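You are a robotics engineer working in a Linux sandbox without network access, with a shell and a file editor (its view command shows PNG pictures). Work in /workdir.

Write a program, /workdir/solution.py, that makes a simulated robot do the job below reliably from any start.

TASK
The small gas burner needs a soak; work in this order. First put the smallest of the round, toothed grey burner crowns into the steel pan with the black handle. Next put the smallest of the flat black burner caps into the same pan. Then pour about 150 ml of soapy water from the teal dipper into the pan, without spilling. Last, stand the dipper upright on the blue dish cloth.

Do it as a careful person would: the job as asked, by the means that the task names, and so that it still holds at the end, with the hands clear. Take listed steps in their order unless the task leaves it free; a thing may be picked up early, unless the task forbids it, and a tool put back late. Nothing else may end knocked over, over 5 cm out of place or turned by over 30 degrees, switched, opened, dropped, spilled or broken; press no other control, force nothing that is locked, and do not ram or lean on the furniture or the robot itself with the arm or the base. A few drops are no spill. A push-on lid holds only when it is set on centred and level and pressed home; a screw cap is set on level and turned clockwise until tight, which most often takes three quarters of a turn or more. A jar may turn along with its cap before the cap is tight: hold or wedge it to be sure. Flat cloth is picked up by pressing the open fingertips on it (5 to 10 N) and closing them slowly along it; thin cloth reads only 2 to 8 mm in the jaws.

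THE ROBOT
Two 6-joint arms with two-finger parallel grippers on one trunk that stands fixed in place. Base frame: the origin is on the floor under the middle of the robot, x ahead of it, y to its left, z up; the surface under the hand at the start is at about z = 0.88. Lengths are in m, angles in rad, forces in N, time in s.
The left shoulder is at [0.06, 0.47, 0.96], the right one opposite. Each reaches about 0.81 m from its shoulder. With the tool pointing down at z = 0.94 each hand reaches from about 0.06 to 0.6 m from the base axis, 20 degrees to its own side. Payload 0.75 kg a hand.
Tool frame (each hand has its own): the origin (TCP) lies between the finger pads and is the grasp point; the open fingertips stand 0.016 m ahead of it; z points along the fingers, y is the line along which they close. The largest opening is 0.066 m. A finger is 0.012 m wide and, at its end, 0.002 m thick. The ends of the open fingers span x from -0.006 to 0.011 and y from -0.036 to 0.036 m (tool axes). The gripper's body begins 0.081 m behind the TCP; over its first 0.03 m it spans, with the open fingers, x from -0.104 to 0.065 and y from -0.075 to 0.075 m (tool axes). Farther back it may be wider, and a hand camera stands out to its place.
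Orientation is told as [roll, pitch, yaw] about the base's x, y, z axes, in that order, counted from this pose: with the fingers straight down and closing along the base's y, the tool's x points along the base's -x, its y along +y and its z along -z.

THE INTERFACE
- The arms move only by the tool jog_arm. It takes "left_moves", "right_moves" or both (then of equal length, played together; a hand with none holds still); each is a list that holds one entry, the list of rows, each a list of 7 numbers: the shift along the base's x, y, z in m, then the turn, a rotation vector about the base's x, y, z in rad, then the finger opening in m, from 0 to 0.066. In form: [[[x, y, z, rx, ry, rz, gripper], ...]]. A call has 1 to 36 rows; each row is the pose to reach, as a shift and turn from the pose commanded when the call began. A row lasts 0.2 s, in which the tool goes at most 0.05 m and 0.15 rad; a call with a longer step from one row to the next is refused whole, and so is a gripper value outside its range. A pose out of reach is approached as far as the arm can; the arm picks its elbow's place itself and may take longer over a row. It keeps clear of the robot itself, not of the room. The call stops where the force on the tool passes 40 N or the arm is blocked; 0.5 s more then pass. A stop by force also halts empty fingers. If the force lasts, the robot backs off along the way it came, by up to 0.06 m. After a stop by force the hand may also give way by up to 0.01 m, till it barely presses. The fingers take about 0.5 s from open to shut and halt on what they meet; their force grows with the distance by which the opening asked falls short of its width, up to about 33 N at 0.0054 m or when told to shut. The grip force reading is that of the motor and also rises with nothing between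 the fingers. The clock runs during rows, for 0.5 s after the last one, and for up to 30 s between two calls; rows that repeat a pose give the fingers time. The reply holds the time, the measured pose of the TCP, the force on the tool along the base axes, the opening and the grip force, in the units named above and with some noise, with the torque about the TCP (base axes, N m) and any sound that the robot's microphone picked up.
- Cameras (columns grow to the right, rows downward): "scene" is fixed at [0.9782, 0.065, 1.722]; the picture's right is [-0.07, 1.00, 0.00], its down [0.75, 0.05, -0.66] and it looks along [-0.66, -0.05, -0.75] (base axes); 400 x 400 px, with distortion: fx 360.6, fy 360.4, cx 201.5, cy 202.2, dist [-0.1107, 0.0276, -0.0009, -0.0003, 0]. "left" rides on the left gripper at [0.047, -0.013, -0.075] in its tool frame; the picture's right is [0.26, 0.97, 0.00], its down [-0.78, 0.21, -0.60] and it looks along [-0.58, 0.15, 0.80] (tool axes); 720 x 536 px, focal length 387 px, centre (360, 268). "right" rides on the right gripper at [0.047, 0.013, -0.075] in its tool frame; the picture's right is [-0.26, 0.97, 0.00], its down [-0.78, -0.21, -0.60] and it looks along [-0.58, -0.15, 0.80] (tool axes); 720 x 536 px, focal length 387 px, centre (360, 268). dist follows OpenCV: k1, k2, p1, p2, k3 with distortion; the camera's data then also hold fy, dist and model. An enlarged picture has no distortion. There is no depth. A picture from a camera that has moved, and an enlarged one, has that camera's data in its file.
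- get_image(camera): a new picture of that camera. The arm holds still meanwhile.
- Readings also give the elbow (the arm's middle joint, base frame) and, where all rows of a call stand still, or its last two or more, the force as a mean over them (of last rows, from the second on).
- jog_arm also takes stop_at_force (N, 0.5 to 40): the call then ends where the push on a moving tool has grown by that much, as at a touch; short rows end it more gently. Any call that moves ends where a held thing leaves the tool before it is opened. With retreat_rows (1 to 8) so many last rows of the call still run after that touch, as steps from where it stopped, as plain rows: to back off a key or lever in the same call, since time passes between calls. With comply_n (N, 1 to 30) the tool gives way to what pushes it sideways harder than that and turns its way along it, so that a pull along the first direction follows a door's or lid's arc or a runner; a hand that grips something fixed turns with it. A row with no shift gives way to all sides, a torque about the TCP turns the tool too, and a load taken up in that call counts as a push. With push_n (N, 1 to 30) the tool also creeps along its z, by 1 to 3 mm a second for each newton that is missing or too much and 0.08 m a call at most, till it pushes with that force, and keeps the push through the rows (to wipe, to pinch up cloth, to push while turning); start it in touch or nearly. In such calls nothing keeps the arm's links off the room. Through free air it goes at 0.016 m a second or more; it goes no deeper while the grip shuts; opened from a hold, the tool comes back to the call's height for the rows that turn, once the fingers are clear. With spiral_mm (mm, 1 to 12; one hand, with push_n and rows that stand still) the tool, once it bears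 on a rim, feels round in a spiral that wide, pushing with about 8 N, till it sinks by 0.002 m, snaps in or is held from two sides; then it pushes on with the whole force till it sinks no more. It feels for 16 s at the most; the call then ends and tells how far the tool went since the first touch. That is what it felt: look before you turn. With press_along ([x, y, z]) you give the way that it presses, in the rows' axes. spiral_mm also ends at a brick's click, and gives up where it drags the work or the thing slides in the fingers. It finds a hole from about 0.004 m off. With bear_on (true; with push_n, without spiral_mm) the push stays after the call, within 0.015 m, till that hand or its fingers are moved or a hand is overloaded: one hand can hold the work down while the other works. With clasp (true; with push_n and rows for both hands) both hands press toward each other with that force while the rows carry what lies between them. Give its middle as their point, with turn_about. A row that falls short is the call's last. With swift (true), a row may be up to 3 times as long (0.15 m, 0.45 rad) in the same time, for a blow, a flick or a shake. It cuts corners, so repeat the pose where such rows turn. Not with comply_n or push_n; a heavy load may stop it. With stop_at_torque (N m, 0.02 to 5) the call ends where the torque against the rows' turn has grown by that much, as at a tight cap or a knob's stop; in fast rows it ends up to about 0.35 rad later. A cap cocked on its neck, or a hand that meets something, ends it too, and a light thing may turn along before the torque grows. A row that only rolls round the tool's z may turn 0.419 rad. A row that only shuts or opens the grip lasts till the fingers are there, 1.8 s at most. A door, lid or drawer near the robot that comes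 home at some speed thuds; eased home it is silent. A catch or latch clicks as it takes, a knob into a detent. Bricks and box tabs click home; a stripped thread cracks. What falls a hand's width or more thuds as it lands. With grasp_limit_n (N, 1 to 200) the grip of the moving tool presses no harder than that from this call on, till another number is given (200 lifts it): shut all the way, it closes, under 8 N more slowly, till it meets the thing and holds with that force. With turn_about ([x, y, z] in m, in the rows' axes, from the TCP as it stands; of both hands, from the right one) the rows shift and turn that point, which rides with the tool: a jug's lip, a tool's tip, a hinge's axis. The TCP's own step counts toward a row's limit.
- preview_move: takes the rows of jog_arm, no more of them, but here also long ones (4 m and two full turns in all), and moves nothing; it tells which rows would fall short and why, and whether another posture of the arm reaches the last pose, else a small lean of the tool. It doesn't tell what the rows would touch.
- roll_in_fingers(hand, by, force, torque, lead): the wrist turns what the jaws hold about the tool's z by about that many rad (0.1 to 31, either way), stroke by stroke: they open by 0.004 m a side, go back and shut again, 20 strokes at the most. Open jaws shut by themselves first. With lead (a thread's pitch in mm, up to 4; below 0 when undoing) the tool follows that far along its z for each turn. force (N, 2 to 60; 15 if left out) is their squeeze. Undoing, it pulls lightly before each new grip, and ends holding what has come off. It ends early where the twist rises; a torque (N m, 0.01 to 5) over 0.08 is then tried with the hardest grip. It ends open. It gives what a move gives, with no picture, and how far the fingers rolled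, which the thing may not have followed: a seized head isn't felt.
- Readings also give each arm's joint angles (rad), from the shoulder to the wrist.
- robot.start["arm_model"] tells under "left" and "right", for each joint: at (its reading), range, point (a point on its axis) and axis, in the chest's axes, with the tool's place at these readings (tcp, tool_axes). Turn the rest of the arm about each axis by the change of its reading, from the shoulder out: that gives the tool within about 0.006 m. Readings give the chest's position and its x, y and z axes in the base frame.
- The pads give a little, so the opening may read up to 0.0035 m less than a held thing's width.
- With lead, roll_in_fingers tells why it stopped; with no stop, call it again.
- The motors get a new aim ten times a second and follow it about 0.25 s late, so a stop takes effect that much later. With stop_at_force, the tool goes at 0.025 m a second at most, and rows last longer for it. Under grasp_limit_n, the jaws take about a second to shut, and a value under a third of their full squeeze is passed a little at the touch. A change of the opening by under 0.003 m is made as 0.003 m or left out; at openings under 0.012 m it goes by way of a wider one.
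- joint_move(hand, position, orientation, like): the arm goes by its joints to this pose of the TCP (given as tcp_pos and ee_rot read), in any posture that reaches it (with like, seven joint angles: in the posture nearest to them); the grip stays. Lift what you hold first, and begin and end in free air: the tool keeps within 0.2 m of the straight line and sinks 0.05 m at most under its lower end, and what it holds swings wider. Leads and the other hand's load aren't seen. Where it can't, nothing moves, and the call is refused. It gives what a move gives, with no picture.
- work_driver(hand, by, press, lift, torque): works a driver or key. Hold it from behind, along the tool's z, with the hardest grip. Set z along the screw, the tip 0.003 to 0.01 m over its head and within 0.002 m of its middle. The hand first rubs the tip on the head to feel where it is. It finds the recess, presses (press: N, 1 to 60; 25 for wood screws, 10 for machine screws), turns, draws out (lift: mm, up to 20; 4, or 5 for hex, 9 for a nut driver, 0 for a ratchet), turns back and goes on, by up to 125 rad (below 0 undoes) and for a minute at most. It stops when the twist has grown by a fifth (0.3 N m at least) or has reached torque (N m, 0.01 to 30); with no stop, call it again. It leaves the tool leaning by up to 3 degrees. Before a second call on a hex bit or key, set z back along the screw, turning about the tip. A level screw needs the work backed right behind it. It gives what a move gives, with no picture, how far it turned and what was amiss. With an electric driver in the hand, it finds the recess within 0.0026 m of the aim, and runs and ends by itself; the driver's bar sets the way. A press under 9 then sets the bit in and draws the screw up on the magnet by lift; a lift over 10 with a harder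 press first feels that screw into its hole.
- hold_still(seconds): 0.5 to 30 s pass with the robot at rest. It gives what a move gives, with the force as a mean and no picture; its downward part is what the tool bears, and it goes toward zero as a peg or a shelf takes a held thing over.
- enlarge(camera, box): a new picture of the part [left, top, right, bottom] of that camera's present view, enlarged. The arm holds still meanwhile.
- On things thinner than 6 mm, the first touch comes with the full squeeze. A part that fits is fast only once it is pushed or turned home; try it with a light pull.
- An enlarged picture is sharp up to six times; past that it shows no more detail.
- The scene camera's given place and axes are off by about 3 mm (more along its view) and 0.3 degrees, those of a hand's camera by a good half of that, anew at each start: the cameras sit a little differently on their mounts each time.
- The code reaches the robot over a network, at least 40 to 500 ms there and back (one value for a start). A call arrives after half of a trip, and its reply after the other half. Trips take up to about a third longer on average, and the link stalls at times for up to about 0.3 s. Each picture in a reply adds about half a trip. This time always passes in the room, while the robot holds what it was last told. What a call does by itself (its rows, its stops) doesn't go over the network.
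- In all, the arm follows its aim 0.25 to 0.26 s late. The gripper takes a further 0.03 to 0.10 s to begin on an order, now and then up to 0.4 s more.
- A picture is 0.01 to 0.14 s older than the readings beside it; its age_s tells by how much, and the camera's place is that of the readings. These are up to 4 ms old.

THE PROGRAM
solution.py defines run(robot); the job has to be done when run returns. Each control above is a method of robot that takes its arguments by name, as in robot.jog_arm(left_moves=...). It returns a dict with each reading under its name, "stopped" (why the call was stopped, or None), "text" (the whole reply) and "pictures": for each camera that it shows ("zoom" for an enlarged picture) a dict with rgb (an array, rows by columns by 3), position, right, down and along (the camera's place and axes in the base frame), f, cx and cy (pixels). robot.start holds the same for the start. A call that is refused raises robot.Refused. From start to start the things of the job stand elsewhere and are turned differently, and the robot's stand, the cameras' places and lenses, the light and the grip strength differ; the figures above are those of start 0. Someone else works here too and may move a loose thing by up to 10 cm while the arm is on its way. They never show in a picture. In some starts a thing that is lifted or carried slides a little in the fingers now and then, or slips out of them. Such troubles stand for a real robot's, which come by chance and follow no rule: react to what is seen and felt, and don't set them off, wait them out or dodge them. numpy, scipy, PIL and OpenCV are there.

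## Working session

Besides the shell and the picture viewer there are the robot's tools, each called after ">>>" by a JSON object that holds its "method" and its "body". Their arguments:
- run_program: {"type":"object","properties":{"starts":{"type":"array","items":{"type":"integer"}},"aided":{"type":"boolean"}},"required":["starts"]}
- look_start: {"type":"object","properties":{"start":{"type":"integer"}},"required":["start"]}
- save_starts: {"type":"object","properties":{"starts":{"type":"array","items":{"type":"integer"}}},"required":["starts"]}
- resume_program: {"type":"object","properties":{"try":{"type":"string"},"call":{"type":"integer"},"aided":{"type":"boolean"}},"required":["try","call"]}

Start 0 reads:
time_s: 0.0
left_tcp_pos: [0.2624, 0.1234, 1.1656]
left_ee_rot: [0.007, 0.007, -0.002]
left_force: [0.3, -0.9, 0.7]
left_torque: [0.03, -0.02, 0.03]
left_finger_gap: 0.0659
left_grip_force: 0.0
left_joint angles: [1.042, 0.253, 0.0, 0.869, 0.003, 2.028, 1.04]
left_elbow: [0.127, 0.355, 1.2348]
right_tcp_pos: [0.2683, -0.1106, 1.1646]
right_ee_rot: [-0.011, 0.005, 0.0]
right_force: [0.2, -0.7, -0.3]
right_torque: [0.03, 0.0, 0.02]
right_finger_gap: 0.0659
right_grip_force: 0.1
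right_joint angles: [1.045, 0.325, 0.0, 0.764, 0.002, 2.065, 1.045]
right_elbow: [0.1359, -0.3382, 1.2248]
chest position: [0.0001, -0.0002, 0.96]
chest axes: [[1.0, 0.0, 0.0], [0.0, 1.0, 0.0], [0.0, 0.0, 1.0]]
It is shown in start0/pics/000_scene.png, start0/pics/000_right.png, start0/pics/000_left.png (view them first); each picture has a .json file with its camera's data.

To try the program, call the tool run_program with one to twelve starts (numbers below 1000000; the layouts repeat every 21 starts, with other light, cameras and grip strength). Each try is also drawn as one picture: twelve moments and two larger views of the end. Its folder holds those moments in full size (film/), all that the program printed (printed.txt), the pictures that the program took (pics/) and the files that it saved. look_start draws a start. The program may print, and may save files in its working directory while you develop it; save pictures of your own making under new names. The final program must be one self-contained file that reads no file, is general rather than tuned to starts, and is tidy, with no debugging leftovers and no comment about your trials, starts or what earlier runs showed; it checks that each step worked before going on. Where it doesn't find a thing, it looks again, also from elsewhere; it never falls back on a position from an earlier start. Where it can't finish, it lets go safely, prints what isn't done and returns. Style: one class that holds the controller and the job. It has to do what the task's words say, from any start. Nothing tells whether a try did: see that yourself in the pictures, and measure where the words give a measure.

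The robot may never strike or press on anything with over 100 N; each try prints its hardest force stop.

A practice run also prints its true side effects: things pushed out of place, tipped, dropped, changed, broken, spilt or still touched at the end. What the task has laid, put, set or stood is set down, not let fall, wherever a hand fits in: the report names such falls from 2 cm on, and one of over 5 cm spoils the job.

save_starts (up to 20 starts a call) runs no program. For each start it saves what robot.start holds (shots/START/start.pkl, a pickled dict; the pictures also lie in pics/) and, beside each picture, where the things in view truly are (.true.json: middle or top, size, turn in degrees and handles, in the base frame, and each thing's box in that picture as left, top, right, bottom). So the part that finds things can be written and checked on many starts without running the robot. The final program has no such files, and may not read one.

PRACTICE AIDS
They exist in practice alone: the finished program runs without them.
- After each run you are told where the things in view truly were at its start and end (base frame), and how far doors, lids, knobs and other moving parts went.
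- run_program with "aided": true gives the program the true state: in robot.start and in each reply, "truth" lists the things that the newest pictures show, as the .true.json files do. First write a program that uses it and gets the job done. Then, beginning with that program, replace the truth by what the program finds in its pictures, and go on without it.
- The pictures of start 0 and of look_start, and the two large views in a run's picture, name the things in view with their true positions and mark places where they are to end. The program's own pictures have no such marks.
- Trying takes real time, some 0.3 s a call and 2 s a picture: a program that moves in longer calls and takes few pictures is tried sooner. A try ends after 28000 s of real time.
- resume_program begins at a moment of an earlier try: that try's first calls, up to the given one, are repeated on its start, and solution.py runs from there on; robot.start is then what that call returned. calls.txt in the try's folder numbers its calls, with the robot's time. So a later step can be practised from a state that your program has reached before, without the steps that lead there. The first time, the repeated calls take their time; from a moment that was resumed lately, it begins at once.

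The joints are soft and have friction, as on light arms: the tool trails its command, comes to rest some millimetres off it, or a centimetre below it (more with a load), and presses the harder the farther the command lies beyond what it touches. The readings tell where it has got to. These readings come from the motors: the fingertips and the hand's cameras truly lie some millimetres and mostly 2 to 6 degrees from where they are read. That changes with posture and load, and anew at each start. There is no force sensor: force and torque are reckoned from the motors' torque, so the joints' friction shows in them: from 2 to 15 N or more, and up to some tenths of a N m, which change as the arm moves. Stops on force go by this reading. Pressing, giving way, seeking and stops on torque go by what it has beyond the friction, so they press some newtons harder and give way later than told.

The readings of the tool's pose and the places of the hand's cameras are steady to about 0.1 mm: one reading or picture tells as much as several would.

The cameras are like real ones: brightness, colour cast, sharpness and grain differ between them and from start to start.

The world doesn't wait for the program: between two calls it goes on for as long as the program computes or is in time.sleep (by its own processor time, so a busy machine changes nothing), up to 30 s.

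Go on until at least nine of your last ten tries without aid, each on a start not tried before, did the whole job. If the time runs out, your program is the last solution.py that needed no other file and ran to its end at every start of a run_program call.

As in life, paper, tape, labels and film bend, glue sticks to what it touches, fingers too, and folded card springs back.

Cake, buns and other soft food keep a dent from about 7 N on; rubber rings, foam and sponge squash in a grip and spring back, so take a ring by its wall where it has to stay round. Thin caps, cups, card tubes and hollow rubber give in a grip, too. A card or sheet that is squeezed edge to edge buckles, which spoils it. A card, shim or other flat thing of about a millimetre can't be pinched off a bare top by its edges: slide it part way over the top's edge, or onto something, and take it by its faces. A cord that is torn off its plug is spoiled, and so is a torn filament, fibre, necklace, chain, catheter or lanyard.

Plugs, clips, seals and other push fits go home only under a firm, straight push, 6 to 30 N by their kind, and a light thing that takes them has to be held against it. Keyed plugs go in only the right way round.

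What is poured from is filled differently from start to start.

```bash
cd /workdir; ls -laR . | head -50; nproc; free -g; python3 -c "import cv2, scipy, numpy; print(cv2.__version__, scipy.__version__, numpy.__version__)"; pip list 2>/dev/null
```

```text
.:
total 16
drwxr-xr-x  4 agent agent 4096 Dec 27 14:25 .
drwxr-xr-x 22 root  root  4096 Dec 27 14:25 ..
drwxr-xr-x  2 agent agent 4096 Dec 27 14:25 pics
drwxr-xr-x  3 agent agent 4096 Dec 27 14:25 start0

./pics:
total 8
drwxr-xr-x 2 agent agent 4096 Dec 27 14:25 .
drwxr-xr-x 4 agent agent 4096 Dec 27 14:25 ..

./start0:
total 12
drwxr-xr-x 3 agent agent 4096 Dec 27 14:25 .
drwxr-xr-x 4 agent agent 4096 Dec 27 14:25 ..
drwxr-xr-x 2 agent agent 4096 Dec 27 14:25 pics

./start0/pics:
total 1232
drwxr-xr-x 2 agent agent   4096 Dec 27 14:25 .
drwxr-xr-x 3 agent agent   4096 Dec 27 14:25 ..
-rw-r--r-- 1 agent agent    196 Jan  1  1970 000_left.json
-rw-r--r-- 1 agent agent 507472 Jan  1  1970 000_left.png
-rw-r--r-- 1 agent agent    200 Jan  1  1970 000_right.json
-rw-r--r-- 1 agent agent 470710 Jan  1  1970 000_right.png
-rw-r--r-- 1 agent agent    275 Jan  1  1970 000_scene.json
-rw-r--r-- 1 agent agent 259302 Jan  1  1970 000_scene.png
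2
               total        used        free      shared  buff/cache   available
Mem:               3           0           3           0           0           3
Swap:              0           0           0
4.12.0 1.16.1 2.3.5
```

View /workdir/start0/pics/000_scene.png

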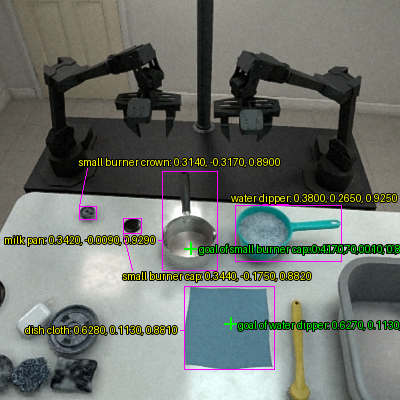

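View /workdir/start0/pics/000_right.png

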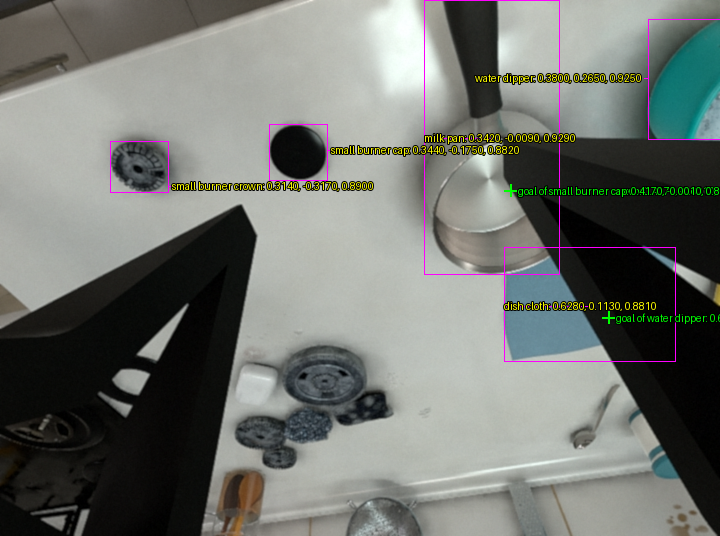

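View /workdir/start0/pics/000_left.png

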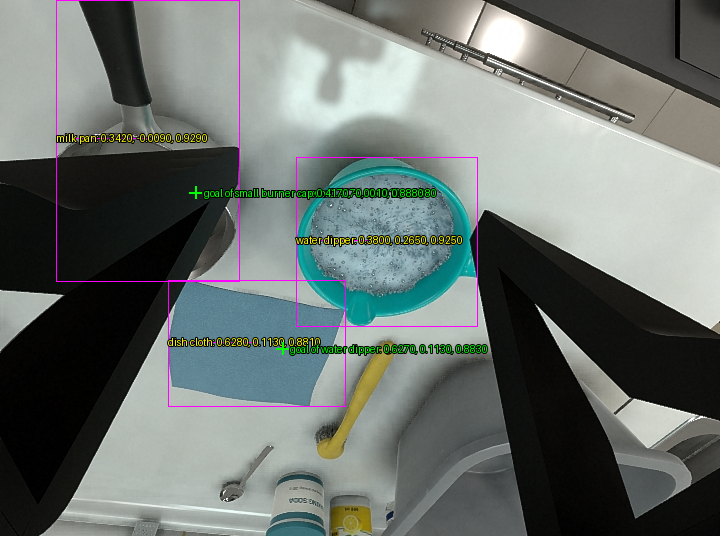

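>>> {"method": "save_starts", "body": {"starts": [0,1,2,3,4,5,6,7,8,9,10,11,12,13,14,15,16,17,18,19]}}

```text
shots/0: start.pkl, pics/000_scene.true.json, pics/000_right.true.json, pics/000_left.true.json
shots/1: start.pkl, pics/000_scene.true.json, pics/000_right.true.json, pics/000_left.true.json
shots/2: start.pkl, pics/000_scene.true.json, pics/000_right.true.json, pics/000_left.true.json
shots/3: start.pkl, pics/000_scene.true.json, pics/000_right.true.json, pics/000_left.true.json
shots/4: start.pkl, pics/000_scene.true.json, pics/000_right.true.json, pics/000_left.true.json
shots/5: start.pkl, pics/000_scene.true.json, pics/000_right.true.json, pics/000_left.true.json
shots/6: start.pkl, pics/000_scene.true.json, pics/000_right.true.json, pics/000_left.true.json
shots/7: start.pkl, pics/000_scene.true.json, pics/000_right.true.json, pics/000_left.true.json
shots/8: start.pkl, pics/000_scene.true.json, pics/000_right.true.json, pics/000_left.true.json
shots/9: start.pkl, pics/000_scene.true.json, pics/000_right.true.json, pics/000_left.true.json
shots/10: start.pkl, pics/000_scene.true.json, pics/000_right.true.json, pics/000_left.true.json
shots/11: start.pkl, pics/000_scene.true.json, pics/000_right.true.json, pics/000_left.true.json
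shots/12: start.pkl, pics/000_scene.true.json, pics/000_right.true.json, pics/000_left.true.json
shots/13: start.pkl, pics/000_scene.true.json, pics/000_right.true.json, pics/000_left.true.json
shots/14: start.pkl, pics/000_scene.true.json, pics/000_right.true.json, pics/000_left.true.json
shots/15: start.pkl, pics/000_scene.true.json, pics/000_right.true.json, pics/000_left.true.json
shots/16: start.pkl, pics/000_scene.true.json, pics/000_right.true.json, pics/000_left.true.json
shots/17: start.pkl, pics/000_scene.true.json, pics/000_right.true.json, pics/000_left.true.json
shots/18: start.pkl, pics/000_scene.true.json, pics/000_right.true.json, pics/000_left.true.json
shots/19: start.pkl, pics/000_scene.true.json, pics/000_right.true.json, pics/000_left.true.json
```

```bash
cd /workdir; cat start0/pics/*.json; ls -R shots | head -30
```

```text
{"position": [0.2143, 0.11, 1.2412], "right": [-0.2525, 0.9675, 0.0099], "down": [0.7798, 0.1974, 0.5941], "along": [0.5728, 0.1577, -0.8044], "f": 387.4, "cx": 360.0, "cy": 268.0, "age_s": 0.102}{"position": [0.2223, -0.0967, 1.2398], "right": [0.2577, 0.9662, -0.0099], "down": [0.7784, -0.2014, 0.5947], "along": [0.5726, -0.1609, -0.8039], "f": 387.4, "cx": 360.0, "cy": 268.0, "age_s": 0.13}{"position": [0.9782, 0.065, 1.722], "right": [-0.0696, 0.9976, 0.0], "down": [0.7487, 0.0522, -0.6608], "along": [-0.6592, -0.046, -0.7505], "f": 360.6, "cx": 201.5, "cy": 202.2, "fy": 360.4, "dist": [-0.1107, 0.0276, -0.0009, -0.0003, 0], "model": "radial", "age_s": 0.118}shots:
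0
1
10
11
12
13
14
15
16
17
18
19
2
3
4
5
6
7
8
9

shots/0:
pics
start.pkl

shots/0/pics:
000_left.json
000_left.png
000_left.true.json
```

```bash
cd /workdir; cat shots/0/pics/000_scene.true.json; echo; python3 -c "
import pickle
s=pickle.load(open('shots/0/start.pkl','rb'))
for k,v in s.items():
    if k=='pictures':
        for c,p in v.items(): print(c,{a:(b if a!='rgb' else b.shape) for a,b in p.items()})
    else: print(k,repr(v))
"
python3 -c "
from PIL import Image
import numpy as np
for j in range(2):
  W=Image.new('RGB',(2000,800))
  for i in range(10):
    W.paste(Image.open(f'shots/{i+10*j}/pics/000_scene.png'),((i%5)*400,(i//5)*400))
  W.save(f'/tmp/m{j}.png')
"
```

```text
{"time_s": 0.0, "things": [{"name": "small burner crown", "centre": [0.314, -0.317, 0.89], "size": [0.047, 0.047, 0.02], "yaw": 63.0, "tilt": 0, "foot_top_z": [0.88, 0.9], "box": [79, 206, 96, 219]}, {"name": "milk pan", "centre": [0.342, -0.009, 0.929], "size": [0.288, 0.145, 0.098], "yaw": -171.0, "tilt": 0, "foot_top_z": [0.88, 0.978], "handles": [[0.259, -0.025, 0.956]], "box": [162, 171, 217, 270]}, {"name": "small burner cap", "centre": [0.344, -0.175, 0.882], "size": [0.054, 0.054, 0.005], "yaw": -70.0, "tilt": 0, "foot_top_z": [0.88, 0.885], "box": [123, 218, 141, 233]}, {"name": "water dipper", "centre": [0.38, 0.265, 0.925], "size": [0.282, 0.162, 0.091], "yaw": 96.0, "tilt": 0, "foot_top_z": [0.88, 0.971], "handles": [[0.367, 0.333, 0.962]], "box": [235, 205, 341, 261]}, {"name": "dish cloth", "centre": [0.628, 0.113, 0.881], "corners": [[0.728, 0.02, 0.881], [0.72, 0.217, 0.881], [0.521, 0.21, 0.881], [0.529, 0.013, 0.881]], "top_z": 0.883, "own_corners": [[0.521, 0.21, 0.881], [0.529, 0.013, 0.881], [0.728, 0.02, 0.881], [0.72, 0.217, 0.881]], "lies_open": 1.0, "box": [184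, 286, 274, 369]}]}
stopped None
text 'time_s: 0.0\nleft_tcp_pos: [0.2624, 0.1234, 1.1656]\nleft_ee_rot: [0.007, 0.007, -0.002]\nleft_force: [0.3, -0.9, 0.7]\nleft_torque: [0.03, -0.02, 0.03]\nleft_finger_gap: 0.0659\nleft_grip_force: 0.0\nleft_joint angles: [1.042, 0.253, 0.0, 0.869, 0.003, 2.028, 1.04]\nleft_elbow: [0.127, 0.355, 1.2348]\nright_tcp_pos: [0.2683, -0.1106, 1.1646]\nright_ee_rot: [-0.011, 0.005, 0.0]\nright_force: [0.2, -0.7, -0.3]\nright_torque: [0.03, 0.0, 0.02]\nright_finger_gap: 0.0659\nright_grip_force: 0.1\nright_joint angles: [1.045, 0.325, 0.0, 0.764, 0.002, 2.065, 1.045]\nright_elbow: [0.1359, -0.3382, 1.2248]\nchest position: [0.0001, -0.0002, 0.96]\nchest axes: [[1.0, 0.0, 0.0], [0.0, 1.0, 0.0], [0.0, 0.0, 1.0]]'
time_s 0.0
left_tcp_pos [0.2624, 0.1234, 1.1656]
left_ee_rot [0.007, 0.007, -0.002]
left_force [0.3, -0.9, 0.7]
left_torque [0.03, -0.02, 0.03]
left_finger_gap 0.0659
left_grip_force 0.0
left_joint angles [1.042, 0.253, 0.0, 0.869, 0.003, 2.028, 1.04]
left_elbow [0.127, 0.355, 1.2348]
right_tcp_pos [0.2683, -0.1106, 1.1646]
right_ee_rot [-0.011, 0.005, 0.0]
right_force [0.2, -0.7, -0.3]
right_torque [0.03, 0.0, 0.02]
right_finger_gap 0.0659
right_grip_force 0.1
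right_joint angles [1.045, 0.325, 0.0, 0.764, 0.002, 2.065, 1.045]
right_elbow [0.1359, -0.3382, 1.2248]
chest position [0.0001, -0.0002, 0.96]
chest axes [[1.0, 0.0, 0.0], [0.0, 1.0, 0.0], [0.0, 0.0, 1.0]]
scene {'position': array([0.9782, 0.065 , 1.722 ]), 'right': array([-0.0696,  0.9976,  0.    ]), 'down': array([ 0.7487,  0.0522, -0.6608]), 'along': array([-0.6592, -0.046 , -0.7505]), 'f': 360.6, 'cx': 201.5, 'cy': 202.2, 'fy': 360.4, 'dist': array([-0.1107,  0.0276, -0.0009, -0.0003,  0.    ]), 'model': 'radial', 'age_s': 0.118, 'rgb': (400, 400, 3)}
right {'position': array([ 0.2223, -0.0967,  1.2398]), 'right': array([ 0.2577,  0.9662, -0.0099]), 'down': array([ 0.7784, -0.2014,  0.5947]), 'along': array([ 0.5726, -0.1609, -0.8039]), 'f': 387.4, 'cx': 360.0, 'cy': 268.0, 'age_s': 0.13, 'rgb': (536, 720, 3)}
left {'position': array([0.2143, 0.11  , 1.2412]), 'right': array([-0.2525,  0.9675,  0.0099]), 'down': array([0.7798, 0.1974, 0.5941]), 'along': array([ 0.5728,  0.1577, -0.8044]), 'f': 387.4, 'cx': 360.0, 'cy': 268.0, 'age_s': 0.102, 'rgb': (536, 720, 3)}
arm_model {'left': {'at': [1.04109, 0.2536, 0.0, 0.8697, 0.00297, 2.02842, 1.03969], 'range': [[-3.05433, 3.05433], [-1.81514, 1.22173], [0.0, 0.0], [0.03491, 3.10669], [-3.05433, 3.05433], [-1.8326, 2.19911], [-3.05433, 3.05433]], 'point': [[0.06, 0.47, -0.048], [0.06, 0.47, 0.0], [0.06, 0.47, 0.0], [0.1272, 0.3553, 0.2755], [0.2183, 0.1997, 0.362], [0.2638, 0.1219, 0.4053], [0.263, 0.1227, 0.3006]], 'axis': [[0.0, 0.0, -1.0], [0.863, 0.5053, 0.0], [0.0, 0.0, 0.0], [0.863, 0.5053, 0.0], [-0.4555, 0.778, -0.4328], [0.8636, 0.5042, -0.0026], [0.0074, -0.0074, 0.9999]], 'slides': [False, False, False, False, False, False, False], 'tcp': [0.2624, 0.1234, 0.2056], 'tool_axes': [[-1.0, 0.0018, 0.0066], [0.0018,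 1.0, 0.0074], [-0.0066, 0.0074, -1.0]]}, 'right': {'at': [1.04545, 0.32428, 0.0, 0.7648, 0.00087, 2.0649, 1.04528], 'range': [[-3.05433, 3.05433], [-1.81514, 1.22173], [0.0, 0.0], [0.03491, 3.10669], [-3.05433, 3.05433], [-1.8326, 2.19911], [-3.05433, 3.05433]], 'point': [[0.06, -0.47, -0.0481], [0.06, -0.47, 0.0], [0.06, -0.47, 0.0], [0.1362, -0.3385, 0.2654], [0.2251, -0.1851, 0.358], [0.2696, -0.1084, 0.4044], [0.2688, -0.1095, 0.2996]], 'axis': [[0.0, 0.0, 1.0], [-0.8652, 0.5014, 0.0], [0.0, 0.0, 0.0], [-0.8652, 0.5014, 0.0], [0.4444, 0.7667, 0.4633], [-0.8654, 0.5011, 0.0008], [-0.0069, -0.0103, -0.9999]], 'slides': [False, False, False, False, False, False, False], 'tcp': [0.2683, -0.1105, 0.2046], 'tool_axes': [[-1.0, 0.0001, 0.0061], [0.0, 0.9999, -0.0103], [-0.0061, -0.0103, -0.9999]]}}
```

View /tmp/m0.png

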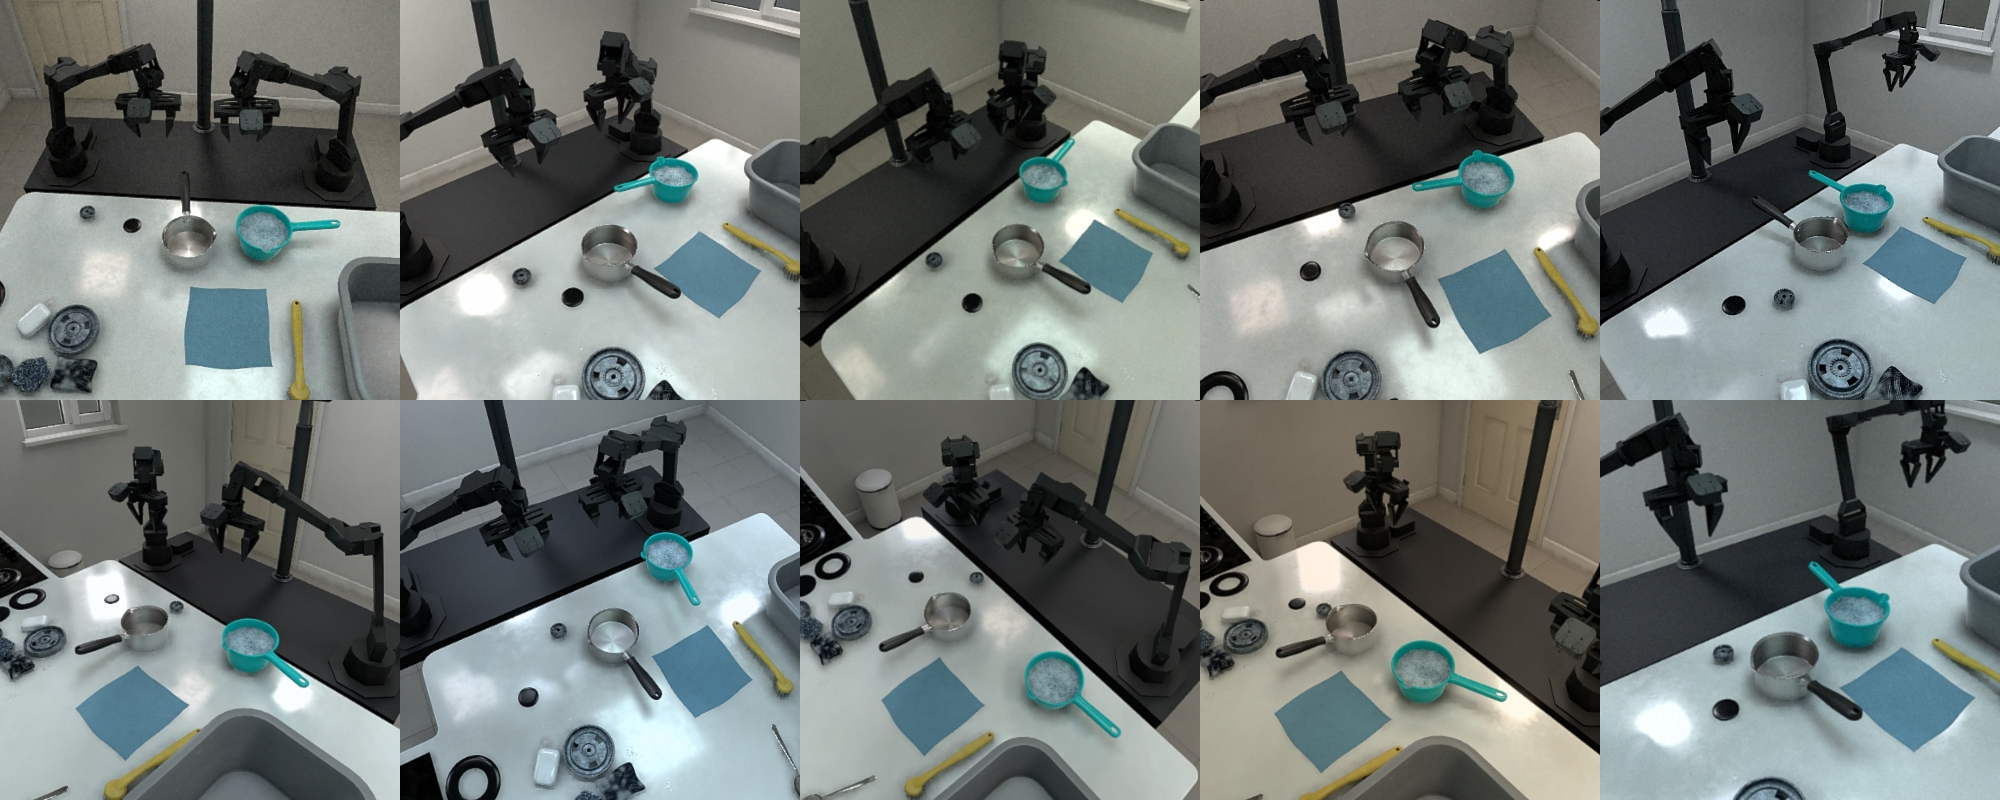

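View /tmp/m1.png

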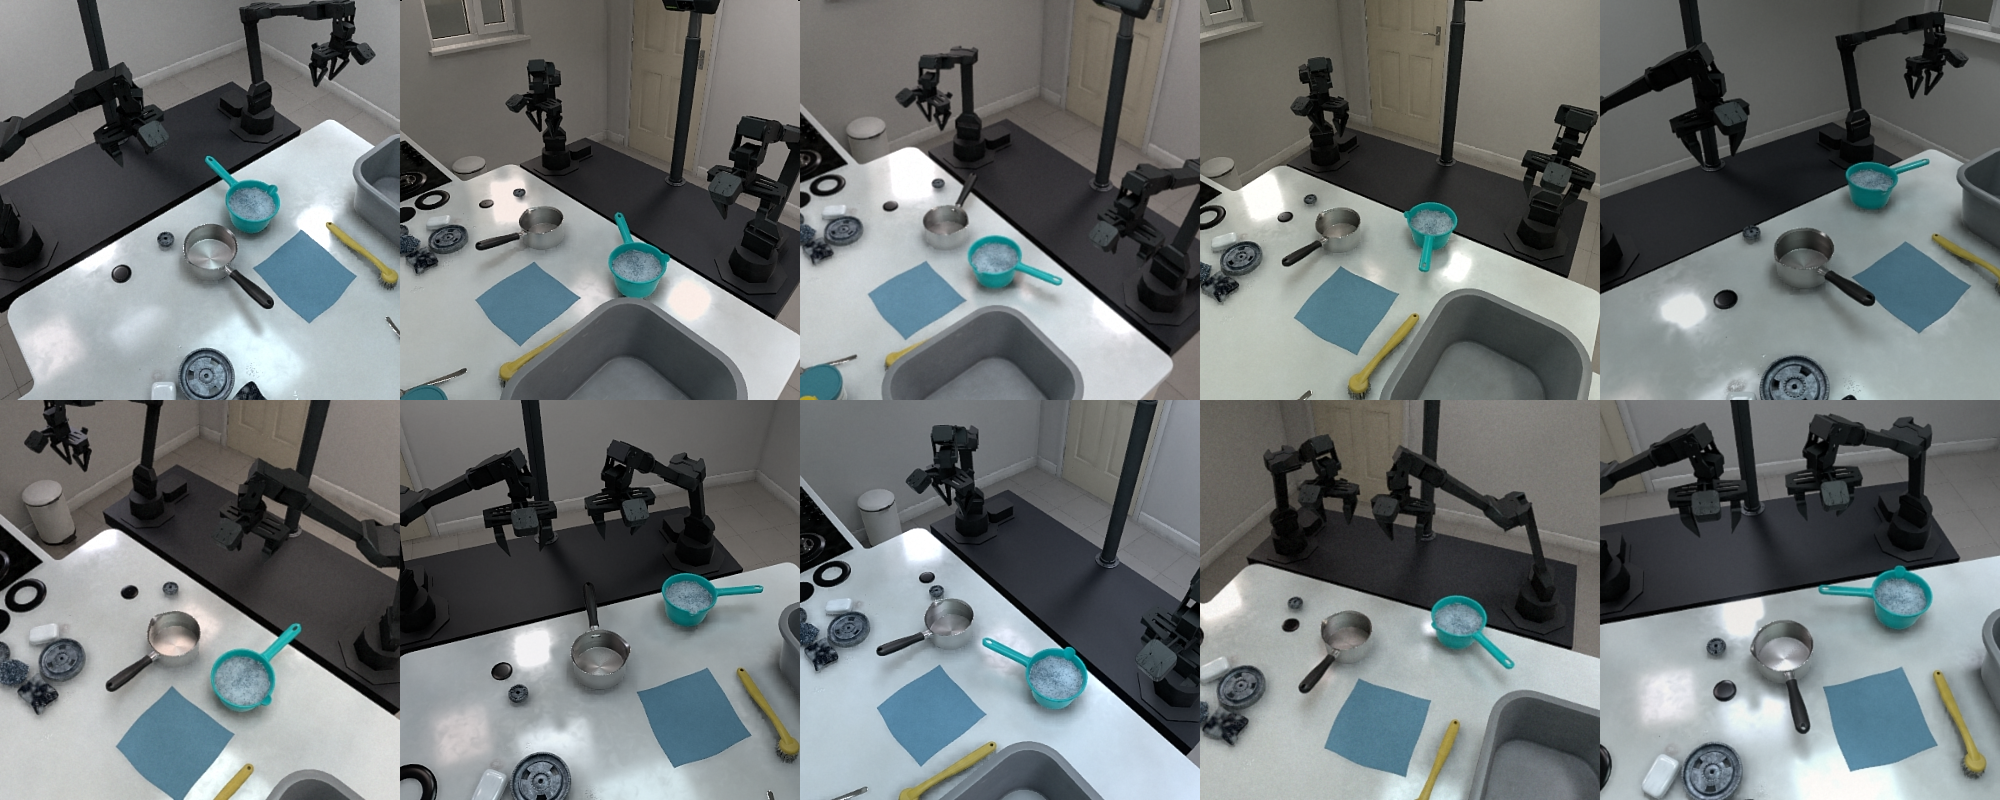

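```bash
cd /workdir; python3 -c "
import json,pickle
for i in range(20):
    T={}
    for c in ['scene','left','right']:
        for t in json.load(open(f'shots/{i}/pics/000_{c}.true.json'))['things']: T[t['name']]=t
    s=pickle.load(open(f'shots/{i}/start.pkl','rb'))
    print(i,'L',s['left_tcp_pos'],s['left_ee_rot'],'R',s['right_tcp_pos'],s['right_ee_rot'],'cam',s['pictures']['scene']['position'],s['pictures']['scene']['f'],s['pictures']['left']['f'], s['chest position'])
    for n,t in T.items(): print('   ',n,t['centre'],t.get('size'),t.get('yaw'),t.get('handles'),t.get('foot_top_z'))
"
```

```text
0 L [0.2624, 0.1234, 1.1656] [0.007, 0.007, -0.002] R [0.2683, -0.1106, 1.1646] [-0.011, 0.005, 0.0] cam [0.9782 0.065  1.722 ] 360.6 387.4 [0.0001, -0.0002, 0.96]
    small burner crown [0.314, -0.317, 0.89] [0.047, 0.047, 0.02] 63.0 None [0.88, 0.9]
    milk pan [0.342, -0.009, 0.929] [0.288, 0.145, 0.098] -171.0 [[0.259, -0.025, 0.956]] [0.88, 0.978]
    small burner cap [0.344, -0.175, 0.882] [0.054, 0.054, 0.005] -70.0 None [0.88, 0.885]
    water dipper [0.38, 0.265, 0.925] [0.282, 0.162, 0.091] 96.0 [[0.367, 0.333, 0.962]] [0.88, 0.971]
    dish cloth [0.628, 0.113, 0.881] None None None None
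1 L [0.2781, 0.084, 1.1636] [0.01, 0.006, -0.002] R [0.3072, -0.1773, 1.165] [-0.011, 0.003, 0.0] cam [ 0.8716 -0.4505  1.5819] 348.0 387.4 [-0.0002, 0.0001, 0.96]
    small burner crown [0.343, -0.26, 0.89] [0.047, 0.047, 0.02] -119.0 None [0.88, 0.9]
    milk pan [0.515, -0.063, 0.929] [0.288, 0.145, 0.098] 0.0 [[0.6, -0.06, 0.956]] [0.88, 0.978]
    small burner cap [0.465, -0.196, 0.882] [0.054, 0.054, 0.005] 151.0 None [0.88, 0.885]
    water dipper [0.33, 0.219, 0.925] [0.282, 0.162, 0.091] -104.0 [[0.319, 0.151, 0.962]] [0.88, 0.971]
    dish cloth [0.628, 0.113, 0.881] None None None None
2 L [0.2742, 0.0937, 1.1646] [0.009, 0.007, -0.002] R [0.2632, -0.1227, 1.1654] [-0.008, 0.004, 0.002] cam [ 0.7454 -0.4533  1.6595] 329.8 387.4 [-0.0, -0.0, 0.9601]
    small burner crown [0.28, -0.223, 0.89] [0.047, 0.047, 0.02] -93.0 None [0.88, 0.9]
    milk pan [0.515, -0.064, 0.929] [0.288, 0.145, 0.098] 0.0 [[0.6, -0.06, 0.956]] [0.88, 0.978]
    small burner cap [0.443, -0.236, 0.882] [0.054, 0.054, 0.005] 179.0 None [0.88, 0.885]
    water dipper [0.322, 0.261, 0.925] [0.282, 0.162, 0.091] 97.0 [[0.308, 0.329, 0.962]] [0.88, 0.971]
    dish cloth [0.628, 0.113, 0.881] None None None None
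3 L [0.2757, 0.091, 1.1647] [0.009, 0.007, -0.002] R [0.2533, -0.141, 1.1656] [-0.009, 0.004, 0.002] cam [ 0.8542 -0.2199  1.713 ] 372.5 387.4 [-0.0002, 0.0, 0.9601]
    small burner crown [0.26, -0.129, 0.89] [0.047, 0.047, 0.02] -133.0 None [0.88, 0.9]
    milk pan [0.515, -0.064, 0.929] [0.288, 0.145, 0.098] 0.0 [[0.6, -0.06, 0.956]] [0.88, 0.978]
    small burner cap [0.392, -0.267, 0.882] [0.054, 0.054, 0.005] -164.0 None [0.88, 0.885]
    water dipper [0.322, 0.182, 0.925] [0.282, 0.162, 0.091] -99.0 [[0.317, 0.112, 0.962]] [0.88, 0.971]
    dish cloth [0.628, 0.113, 0.881] None None None None
4 L [0.3009, 0.4704, 1.1859] [0.0, 0.007, -0.002] R [0.2939, -0.199, 1.1895] [-0.009, 0.005, 0.0] cam [ 0.8716 -0.5594  1.5286] 357.6 387.4 [0.0, -0.0, 0.9598]
    small burner crown [0.473, -0.207, 0.89] [0.047, 0.047, 0.02] -62.0 None [0.88, 0.9]
    milk pan [0.353, -0.044, 0.929] [0.288, 0.145, 0.098] -170.0 [[0.269, -0.062, 0.956]] [0.88, 0.978]
    small burner cap [0.4, -0.295, 0.882] [0.054, 0.054, 0.005] 19.0 None [0.88, 0.885]
    water dipper [0.362, 0.16, 0.925] [0.282, 0.162, 0.091] -177.0 [[0.293, 0.151, 0.962]] [0.88, 0.971]
    dish cloth [0.628, 0.113, 0.881] None None None None
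    washing up bowl [0.685, 0.505, 0.955] [0.36, 0.32, 0.15] 0.0 None [0.88, 1.03]
5 L [0.2661, 0.1166, 1.1648] [0.01, 0.007, 0.0] R [0.3014, -0.1864, 1.1659] [-0.007, 0.003, 0.0] cam [0.8738 0.5955 1.5708] 341.9 387.4 [0.0001, -0.0, 0.96]
    small burner crown [0.282, -0.1, 0.89] [0.047, 0.047, 0.02] 178.0 None [0.88, 0.9]
    milk pan [0.515, -0.063, 0.929] [0.288, 0.145, 0.098] 0.0 [[0.6, -0.06, 0.956]] [0.88, 0.978]
    small burner cap [0.402, -0.304, 0.882] [0.054, 0.054, 0.005] -47.0 None [0.88, 0.885]
    water dipper [0.316, 0.274, 0.925] [0.282, 0.162, 0.091] 77.0 [[0.326, 0.342, 0.962]] [0.88, 0.971]
    dish cloth [0.628, 0.113, 0.881] None None None None
6 L [0.2649, 0.119, 1.1647] [0.01, 0.007, -0.002] R [0.2696, -0.1077, 1.1645] [-0.011, 0.005, 0.0] cam [ 0.8254 -0.2026  1.7866] 359.0 387.4 [0.0001, 0.0002, 0.9601]
    small burner crown [0.343, -0.082, 0.89] [0.047, 0.047, 0.02] -143.0 None [0.88, 0.9]
    milk pan [0.515, 0.036, 0.929] [0.288, 0.145, 0.098] 0.0 [[0.6, 0.04, 0.956]] [0.88, 0.978]
    small burner cap [0.479, -0.231, 0.882] [0.054, 0.054, 0.005] 126.0 None [0.88, 0.885]
    water dipper [0.348, 0.298, 0.925] [0.282, 0.162, 0.091] -11.0 [[0.417, 0.29, 0.962]] [0.88, 0.971]
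    dish cloth [0.628, 0.213, 0.881] None None None None
7 L [0.256, 0.1368, 1.165] [0.009, 0.007, -0.001] R [0.2774, -0.0861, 1.1643] [-0.01, 0.005, 0.0] cam [0.7187 0.5708 1.8223] 371.0 387.4 [-0.0001, -0.0001, 0.9599]
    small burner crown [0.27, -0.095, 0.89] [0.047, 0.047, 0.02] -129.0 None [0.88, 0.9]
    milk pan [0.515, -0.014, 0.929] [0.288, 0.145, 0.098] 0.0 [[0.6, -0.01, 0.956]] [0.88, 0.978]
    small burner cap [0.417, -0.239, 0.882] [0.054, 0.054, 0.005] -70.0 None [0.88, 0.885]
    water dipper [0.361, 0.408, 0.925] [0.282, 0.162, 0.091] 92.0 [[0.353, 0.477, 0.962]] [0.88, 0.971]
    dish cloth [0.628, 0.163, 0.881] None None None None
8 L [0.3007, 0.4704, 1.1648] [-0.002, 0.007, -0.002] R [0.2537, -0.1407, 1.1652] [-0.009, 0.003, 0.0] cam [0.8329 0.6107 1.6935] 400.7 387.4 [0.0001, 0.0001, 0.9599]
    small burner crown [0.444, -0.205, 0.89] [0.047, 0.047, 0.02] -164.0 None [0.88, 0.9]
    milk pan [0.515, -0.063, 0.929] [0.288, 0.145, 0.098] 0.0 [[0.6, -0.06, 0.956]] [0.88, 0.978]
    small burner cap [0.489, -0.292, 0.882] [0.054, 0.054, 0.005] 93.0 None [0.88, 0.885]
    water dipper [0.383, 0.244, 0.925] [0.282, 0.162, 0.091] 110.0 [[0.354, 0.307, 0.962]] [0.88, 0.971]
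    dish cloth [0.628, 0.113, 0.881] None None None None
    washing up bowl [0.685, 0.505, 0.955] [0.36, 0.32, 0.15] 0.0 None [0.88, 1.03]
9 L [0.3003, 0.4701, 1.1608] [0.0, 0.005, 0.0] R [0.2529, -0.1417, 1.1651] [-0.007, 0.004, 0.0] cam [ 0.9426 -0.3904  1.5191] 407.9 387.4 [-0.0, 0.0001, 0.9599]
    small burner crown [0.306, -0.136, 0.89] [0.047, 0.047, 0.02] 51.0 None [0.88, 0.9]
    milk pan [0.515, -0.063, 0.929] [0.288, 0.145, 0.098] 0.0 [[0.6, -0.06, 0.956]] [0.88, 0.978]
    small burner cap [0.442, -0.204, 0.882] [0.054, 0.054, 0.005] 135.0 None [0.88, 0.885]
    water dipper [0.351, 0.172, 0.925] [0.282, 0.162, 0.091] 173.0 [[0.282, 0.175, 0.962]] [0.88, 0.971]
    dish cloth [0.628, 0.113, 0.881] None None None None
    washing up bowl [0.685, 0.505, 0.955] [0.36, 0.32, 0.15] 0.0 None [0.88, 1.03]
10 L [0.3005, 0.4702, 1.1632] [0.0, 0.007, -0.002] R [0.2558, -0.1366, 1.1652] [-0.009, 0.005, 0.0] cam [ 0.814  -0.3684  1.7159] 356.6 387.4 [0.0001, -0.0002, 0.96]
    small burner crown [0.321, -0.123, 0.89] [0.047, 0.047, 0.02] -122.0 None [0.88, 0.9]
    milk pan [0.515, -0.064, 0.929] [0.288, 0.145, 0.098] 0.0 [[0.6, -0.06, 0.956]] [0.88, 0.978]
    small burner cap [0.334, -0.273, 0.882] [0.054, 0.054, 0.005] -5.0 None [0.88, 0.885]
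    water dipper [0.333, 0.126, 0.925] [0.282, 0.162, 0.091] 180.0 [[0.264, 0.12, 0.962]] [0.88, 0.971]
    dish cloth [0.628, 0.113, 0.881] None None None None
    washing up bowl [0.685, 0.505, 0.955] [0.36, 0.32, 0.15] 0.0 None [0.88, 1.03]
11 L [0.3001, 0.4699, 1.1622] [0.002, 0.007, 0.003] R [0.306, -0.1794, 1.165] [-0.009, 0.006, 0.0] cam [0.8974 0.6646 1.5932] 344.3 387.4 [0.0, 0.0001, 0.9601]
    small burner crown [0.36, -0.315, 0.89] [0.047, 0.047, 0.02] -149.0 None [0.88, 0.9]
    milk pan [0.515, -0.063, 0.929] [0.288, 0.145, 0.098] 0.0 [[0.6, -0.06, 0.956]] [0.88, 0.978]
    small burner cap [0.48, -0.354, 0.882] [0.054, 0.054, 0.005] 19.0 None [0.88, 0.885]
    water dipper [0.34, 0.224, 0.925] [0.282, 0.162, 0.091] -123.0 [[0.307, 0.163, 0.962]] [0.88, 0.971]
    dish cloth [0.628, 0.113, 0.881] None None None None
    washing up bowl [0.685, 0.505, 0.955] [0.36, 0.32, 0.15] 0.0 None [0.88, 1.03]
12 L [0.3004, 0.4696, 1.1628] [0.0, 0.005, 0.002] R [0.3151, -0.2761, 1.1667] [-0.004, 0.005, 0.0] cam [0.9597 0.8555 1.9113] 474.1 387.4 [0.0, 0.0, 0.96]
    small burner crown [0.303, -0.32, 0.89] [0.047, 0.047, 0.02] -33.0 None [0.88, 0.9]
    milk pan [0.354, -0.121, 0.929] [0.288, 0.145, 0.098] -151.0 [[0.281, -0.166, 0.956]] [0.88, 0.978]
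    small burner cap [0.492, -0.328, 0.882] [0.054, 0.054, 0.005] 0.0 None [0.88, 0.885]
    water dipper [0.383, 0.194, 0.925] [0.282, 0.162, 0.091] 110.0 [[0.354, 0.257, 0.962]] [0.88, 0.971]
    dish cloth [0.628, 0.063, 0.881] None None None None
    washing up bowl [0.685, 0.455, 0.955] [0.36, 0.32, 0.15] 0.0 None [0.88, 1.03]
13 L [0.3004, 0.4704, 1.1634] [0.0, 0.005, 0.0] R [0.3083, -0.175, 1.1654] [-0.007, 0.003, -0.002] cam [0.9696 0.4971 1.638 ] 333.4 387.4 [-0.0, -0.0002, 0.9601]
    small burner crown [0.356, -0.269, 0.89] [0.047, 0.047, 0.02] -80.0 None [0.88, 0.9]
    milk pan [0.515, -0.063, 0.929] [0.288, 0.145, 0.098] 0.0 [[0.6, -0.06, 0.956]] [0.88, 0.978]
    small burner cap [0.464, -0.287, 0.882] [0.054, 0.054, 0.005] -53.0 None [0.88, 0.885]
    water dipper [0.351, 0.2, 0.925] [0.282, 0.162, 0.091] 22.0 [[0.414, 0.231, 0.962]] [0.88, 0.971]
    dish cloth [0.628, 0.113, 0.881] None None None None
    washing up bowl [0.685, 0.505, 0.955] [0.36, 0.32, 0.15] 0.0 None [0.88, 1.03]
14 L [0.3004, 0.4704, 1.1636] [-0.002, 0.007, -0.002] R [0.3053, -0.1798, 1.1658] [-0.009, 0.005, 0.002] cam [ 0.9339 -0.4282  1.537 ] 369.4 387.4 [-0.0001, -0.0, 0.9598]
    small burner crown [0.266, -0.103, 0.89] [0.047, 0.047, 0.02] 168.0 None [0.88, 0.9]
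    milk pan [0.515, -0.063, 0.929] [0.288, 0.145, 0.098] 0.0 [[0.6, -0.06, 0.956]] [0.88, 0.978]
    small burner cap [0.414, -0.257, 0.882] [0.054, 0.054, 0.005] -132.0 None [0.88, 0.885]
    water dipper [0.346, 0.332, 0.925] [0.282, 0.162, 0.091] 77.0 [[0.356, 0.401, 0.962]] [0.88, 0.971]
    dish cloth [0.628, 0.113, 0.881] None None None None
    washing up bowl [0.685, 0.505, 0.955] [0.36, 0.32, 0.15] 0.0 None [0.88, 1.03]
15 L [0.2622, 0.1239, 1.1651] [0.009, 0.005, 0.0] R [0.3001, -0.4703, 1.1584] [-0.002, 0.007, -0.003] cam [0.7645 0.4213 1.7538] 367.5 387.4 [-0.0001, 0.0, 0.96]
    small burner crown [0.31, -0.102, 0.89] [0.047, 0.047, 0.02] -139.0 None [0.88, 0.9]
    milk pan [0.515, 0.037, 0.929] [0.288, 0.145, 0.098] 0.0 [[0.6, 0.04, 0.956]] [0.88, 0.978]
    small burner cap [0.396, -0.192, 0.882] [0.054, 0.054, 0.005] 18.0 None [0.88, 0.885]
    water dipper [0.361, 0.264, 0.925] [0.282, 0.162, 0.091] 174.0 [[0.292, 0.266, 0.962]] [0.88, 0.971]
    dish cloth [0.628, 0.213, 0.881] None None None None
    wok burner ring [0.615, -0.428, 0.883] [0.13, 0.13, 0.006] -90.0 None [0.88, 0.886]
16 L [0.2753, 0.0927, 1.1646] [0.009, 0.007, 0.0] R [0.2615, -0.1246, 1.1656] [-0.008, 0.007, 0.004] cam [ 0.9601 -0.1624  1.6943] 387.1 387.4 [-0.0001, -0.0001, 0.96]
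    small burner crown [0.453, -0.209, 0.89] [0.047, 0.047, 0.02] -130.0 None [0.88, 0.9]
    milk pan [0.362, 0.016, 0.929] [0.288, 0.145, 0.098] 170.0 [[0.277, 0.026, 0.956]] [0.88, 0.978]
    small burner cap [0.369, -0.238, 0.882] [0.054, 0.054, 0.005] -103.0 None [0.88, 0.885]
    water dipper [0.352, 0.355, 0.925] [0.282, 0.162, 0.091] 74.0 [[0.365, 0.423, 0.962]] [0.88, 0.971]
    dish cloth [0.628, 0.163, 0.881] None None None None
17 L [0.3009, 0.4703, 1.1854] [0.0, 0.007, 0.0] R [0.3057, -0.1802, 1.1867] [-0.007, 0.005, 0.002] cam [0.7638 0.5526 1.7591] 381.6 387.4 [0.0, -0.0001, 0.9599]
    small burner crown [0.388, -0.215, 0.89] [0.047, 0.047, 0.02] -24.0 None [0.88, 0.9]
    milk pan [0.515, -0.064, 0.929] [0.288, 0.145, 0.098] 0.0 [[0.6, -0.06, 0.956]] [0.88, 0.978]
    small burner cap [0.373, -0.299, 0.882] [0.054, 0.054, 0.005] -135.0 None [0.88, 0.885]
    water dipper [0.365, 0.203, 0.925] [0.282, 0.162, 0.091] -68.0 [[0.396, 0.141, 0.962]] [0.88, 0.971]
    dish cloth [0.628, 0.113, 0.881] None None None None
    washing up bowl [0.685, 0.505, 0.955] [0.36, 0.32, 0.15] 0.0 None [0.88, 1.03]
18 L [0.2744, 0.0956, 1.1649] [0.008, 0.005, 0.0] R [0.2708, -0.1053, 1.1647] [-0.01, 0.006, 0.001] cam [0.9568 0.3499 1.6799] 356.4 387.4 [-0.0002, -0.0001, 0.9601]
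    small burner crown [0.363, -0.237, 0.89] [0.047, 0.047, 0.02] 178.0 None [0.88, 0.9]
    milk pan [0.515, -0.013, 0.929] [0.288, 0.145, 0.098] 0.0 [[0.6, -0.01, 0.956]] [0.88, 0.978]
    small burner cap [0.439, -0.207, 0.882] [0.054, 0.054, 0.005] 169.0 None [0.88, 0.885]
    water dipper [0.335, 0.309, 0.925] [0.282, 0.162, 0.091] 54.0 [[0.372, 0.368, 0.962]] [0.88, 0.971]
    dish cloth [0.628, 0.163, 0.881] None None None None
19 L [0.2658, 0.1162, 1.1651] [0.009, 0.007, -0.002] R [0.2641, -0.1202, 1.1648] [-0.011, 0.007, 0.002] cam [ 0.9243 -0.0711  1.7176] 399.3 387.4 [0.0001, -0.0, 0.9599]
    small burner crown [0.375, -0.166, 0.89] [0.047, 0.047, 0.02] -5.0 None [0.88, 0.9]
    milk pan [0.515, -0.014, 0.929] [0.288, 0.145, 0.098] 0.0 [[0.6, -0.01, 0.956]] [0.88, 0.978]
    small burner cap [0.491, -0.159, 0.882] [0.054, 0.054, 0.005] 55.0 None [0.88, 0.885]
    water dipper [0.341, 0.243, 0.925] [0.282, 0.162, 0.091] -105.0 [[0.329, 0.174, 0.962]] [0.88, 0.971]
    dish cloth [0.628, 0.163, 0.881] None None None None
```

>>> {"method": "save_starts", "body": {"starts": [20]}}

```text
shots/20: start.pkl, pics/000_scene.true.json, pics/000_right.true.json, pics/000_left.true.json
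```

```bash
cd /workdir; cat shots/0/pics/000_left.true.json; echo; python3 -c "
from PIL import Image
W=Image.new('RGB',(2160,1608))
for i in range(9):
    W.paste(Image.open(f'shots/{i}/pics/000_right.png'),((i%3)*720,(i//3)*536))
W.resize((1620,1206)).save(f'/tmp/m0.png')
for i in range(9):
    W.paste(Image.open(f'shots/{i}/pics/000_left.png'),((i%3)*720,(i//3)*536))
W.resize((1620,1206)).save(f'/tmp/m1.png')
"
```

```text
{"time_s": 0.0, "things": [{"name": "small burner crown", "centre": [0.314, -0.317, 0.89], "size": [0.047, 0.047, 0.02], "yaw": 63.0, "tilt": 0, "foot_top_z": [0.88, 0.9]}, {"name": "milk pan", "centre": [0.342, -0.009, 0.929], "size": [0.288, 0.145, 0.098], "yaw": -171.0, "tilt": 0, "foot_top_z": [0.88, 0.978], "handles": [[0.259, -0.025, 0.956]], "box": [56, 0, 239, 281]}, {"name": "small burner cap", "centre": [0.344, -0.175, 0.882], "size": [0.054, 0.054, 0.005], "yaw": -70.0, "tilt": 0, "foot_top_z": [0.88, 0.885]}, {"name": "water dipper", "centre": [0.38, 0.265, 0.925], "size": [0.282, 0.162, 0.091], "yaw": 96.0, "tilt": 0, "foot_top_z": [0.88, 0.971], "handles": [[0.367, 0.333, 0.962]], "box": [296, 157, 477, 326]}, {"name": "dish cloth", "centre": [0.628, 0.113, 0.881], "corners": [[0.728, 0.02, 0.881], [0.72, 0.217, 0.881], [0.521, 0.21, 0.881], [0.529, 0.013, 0.881]], "top_z": 0.883, "own_corners": [[0.521, 0.21, 0.881], [0.529, 0.013, 0.881], [0.728, 0.02, 0.881], [0.72, 0.217, 0.881]], "lies_open": 1.0, "box": [168, 280, 345, 406]}]}
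```

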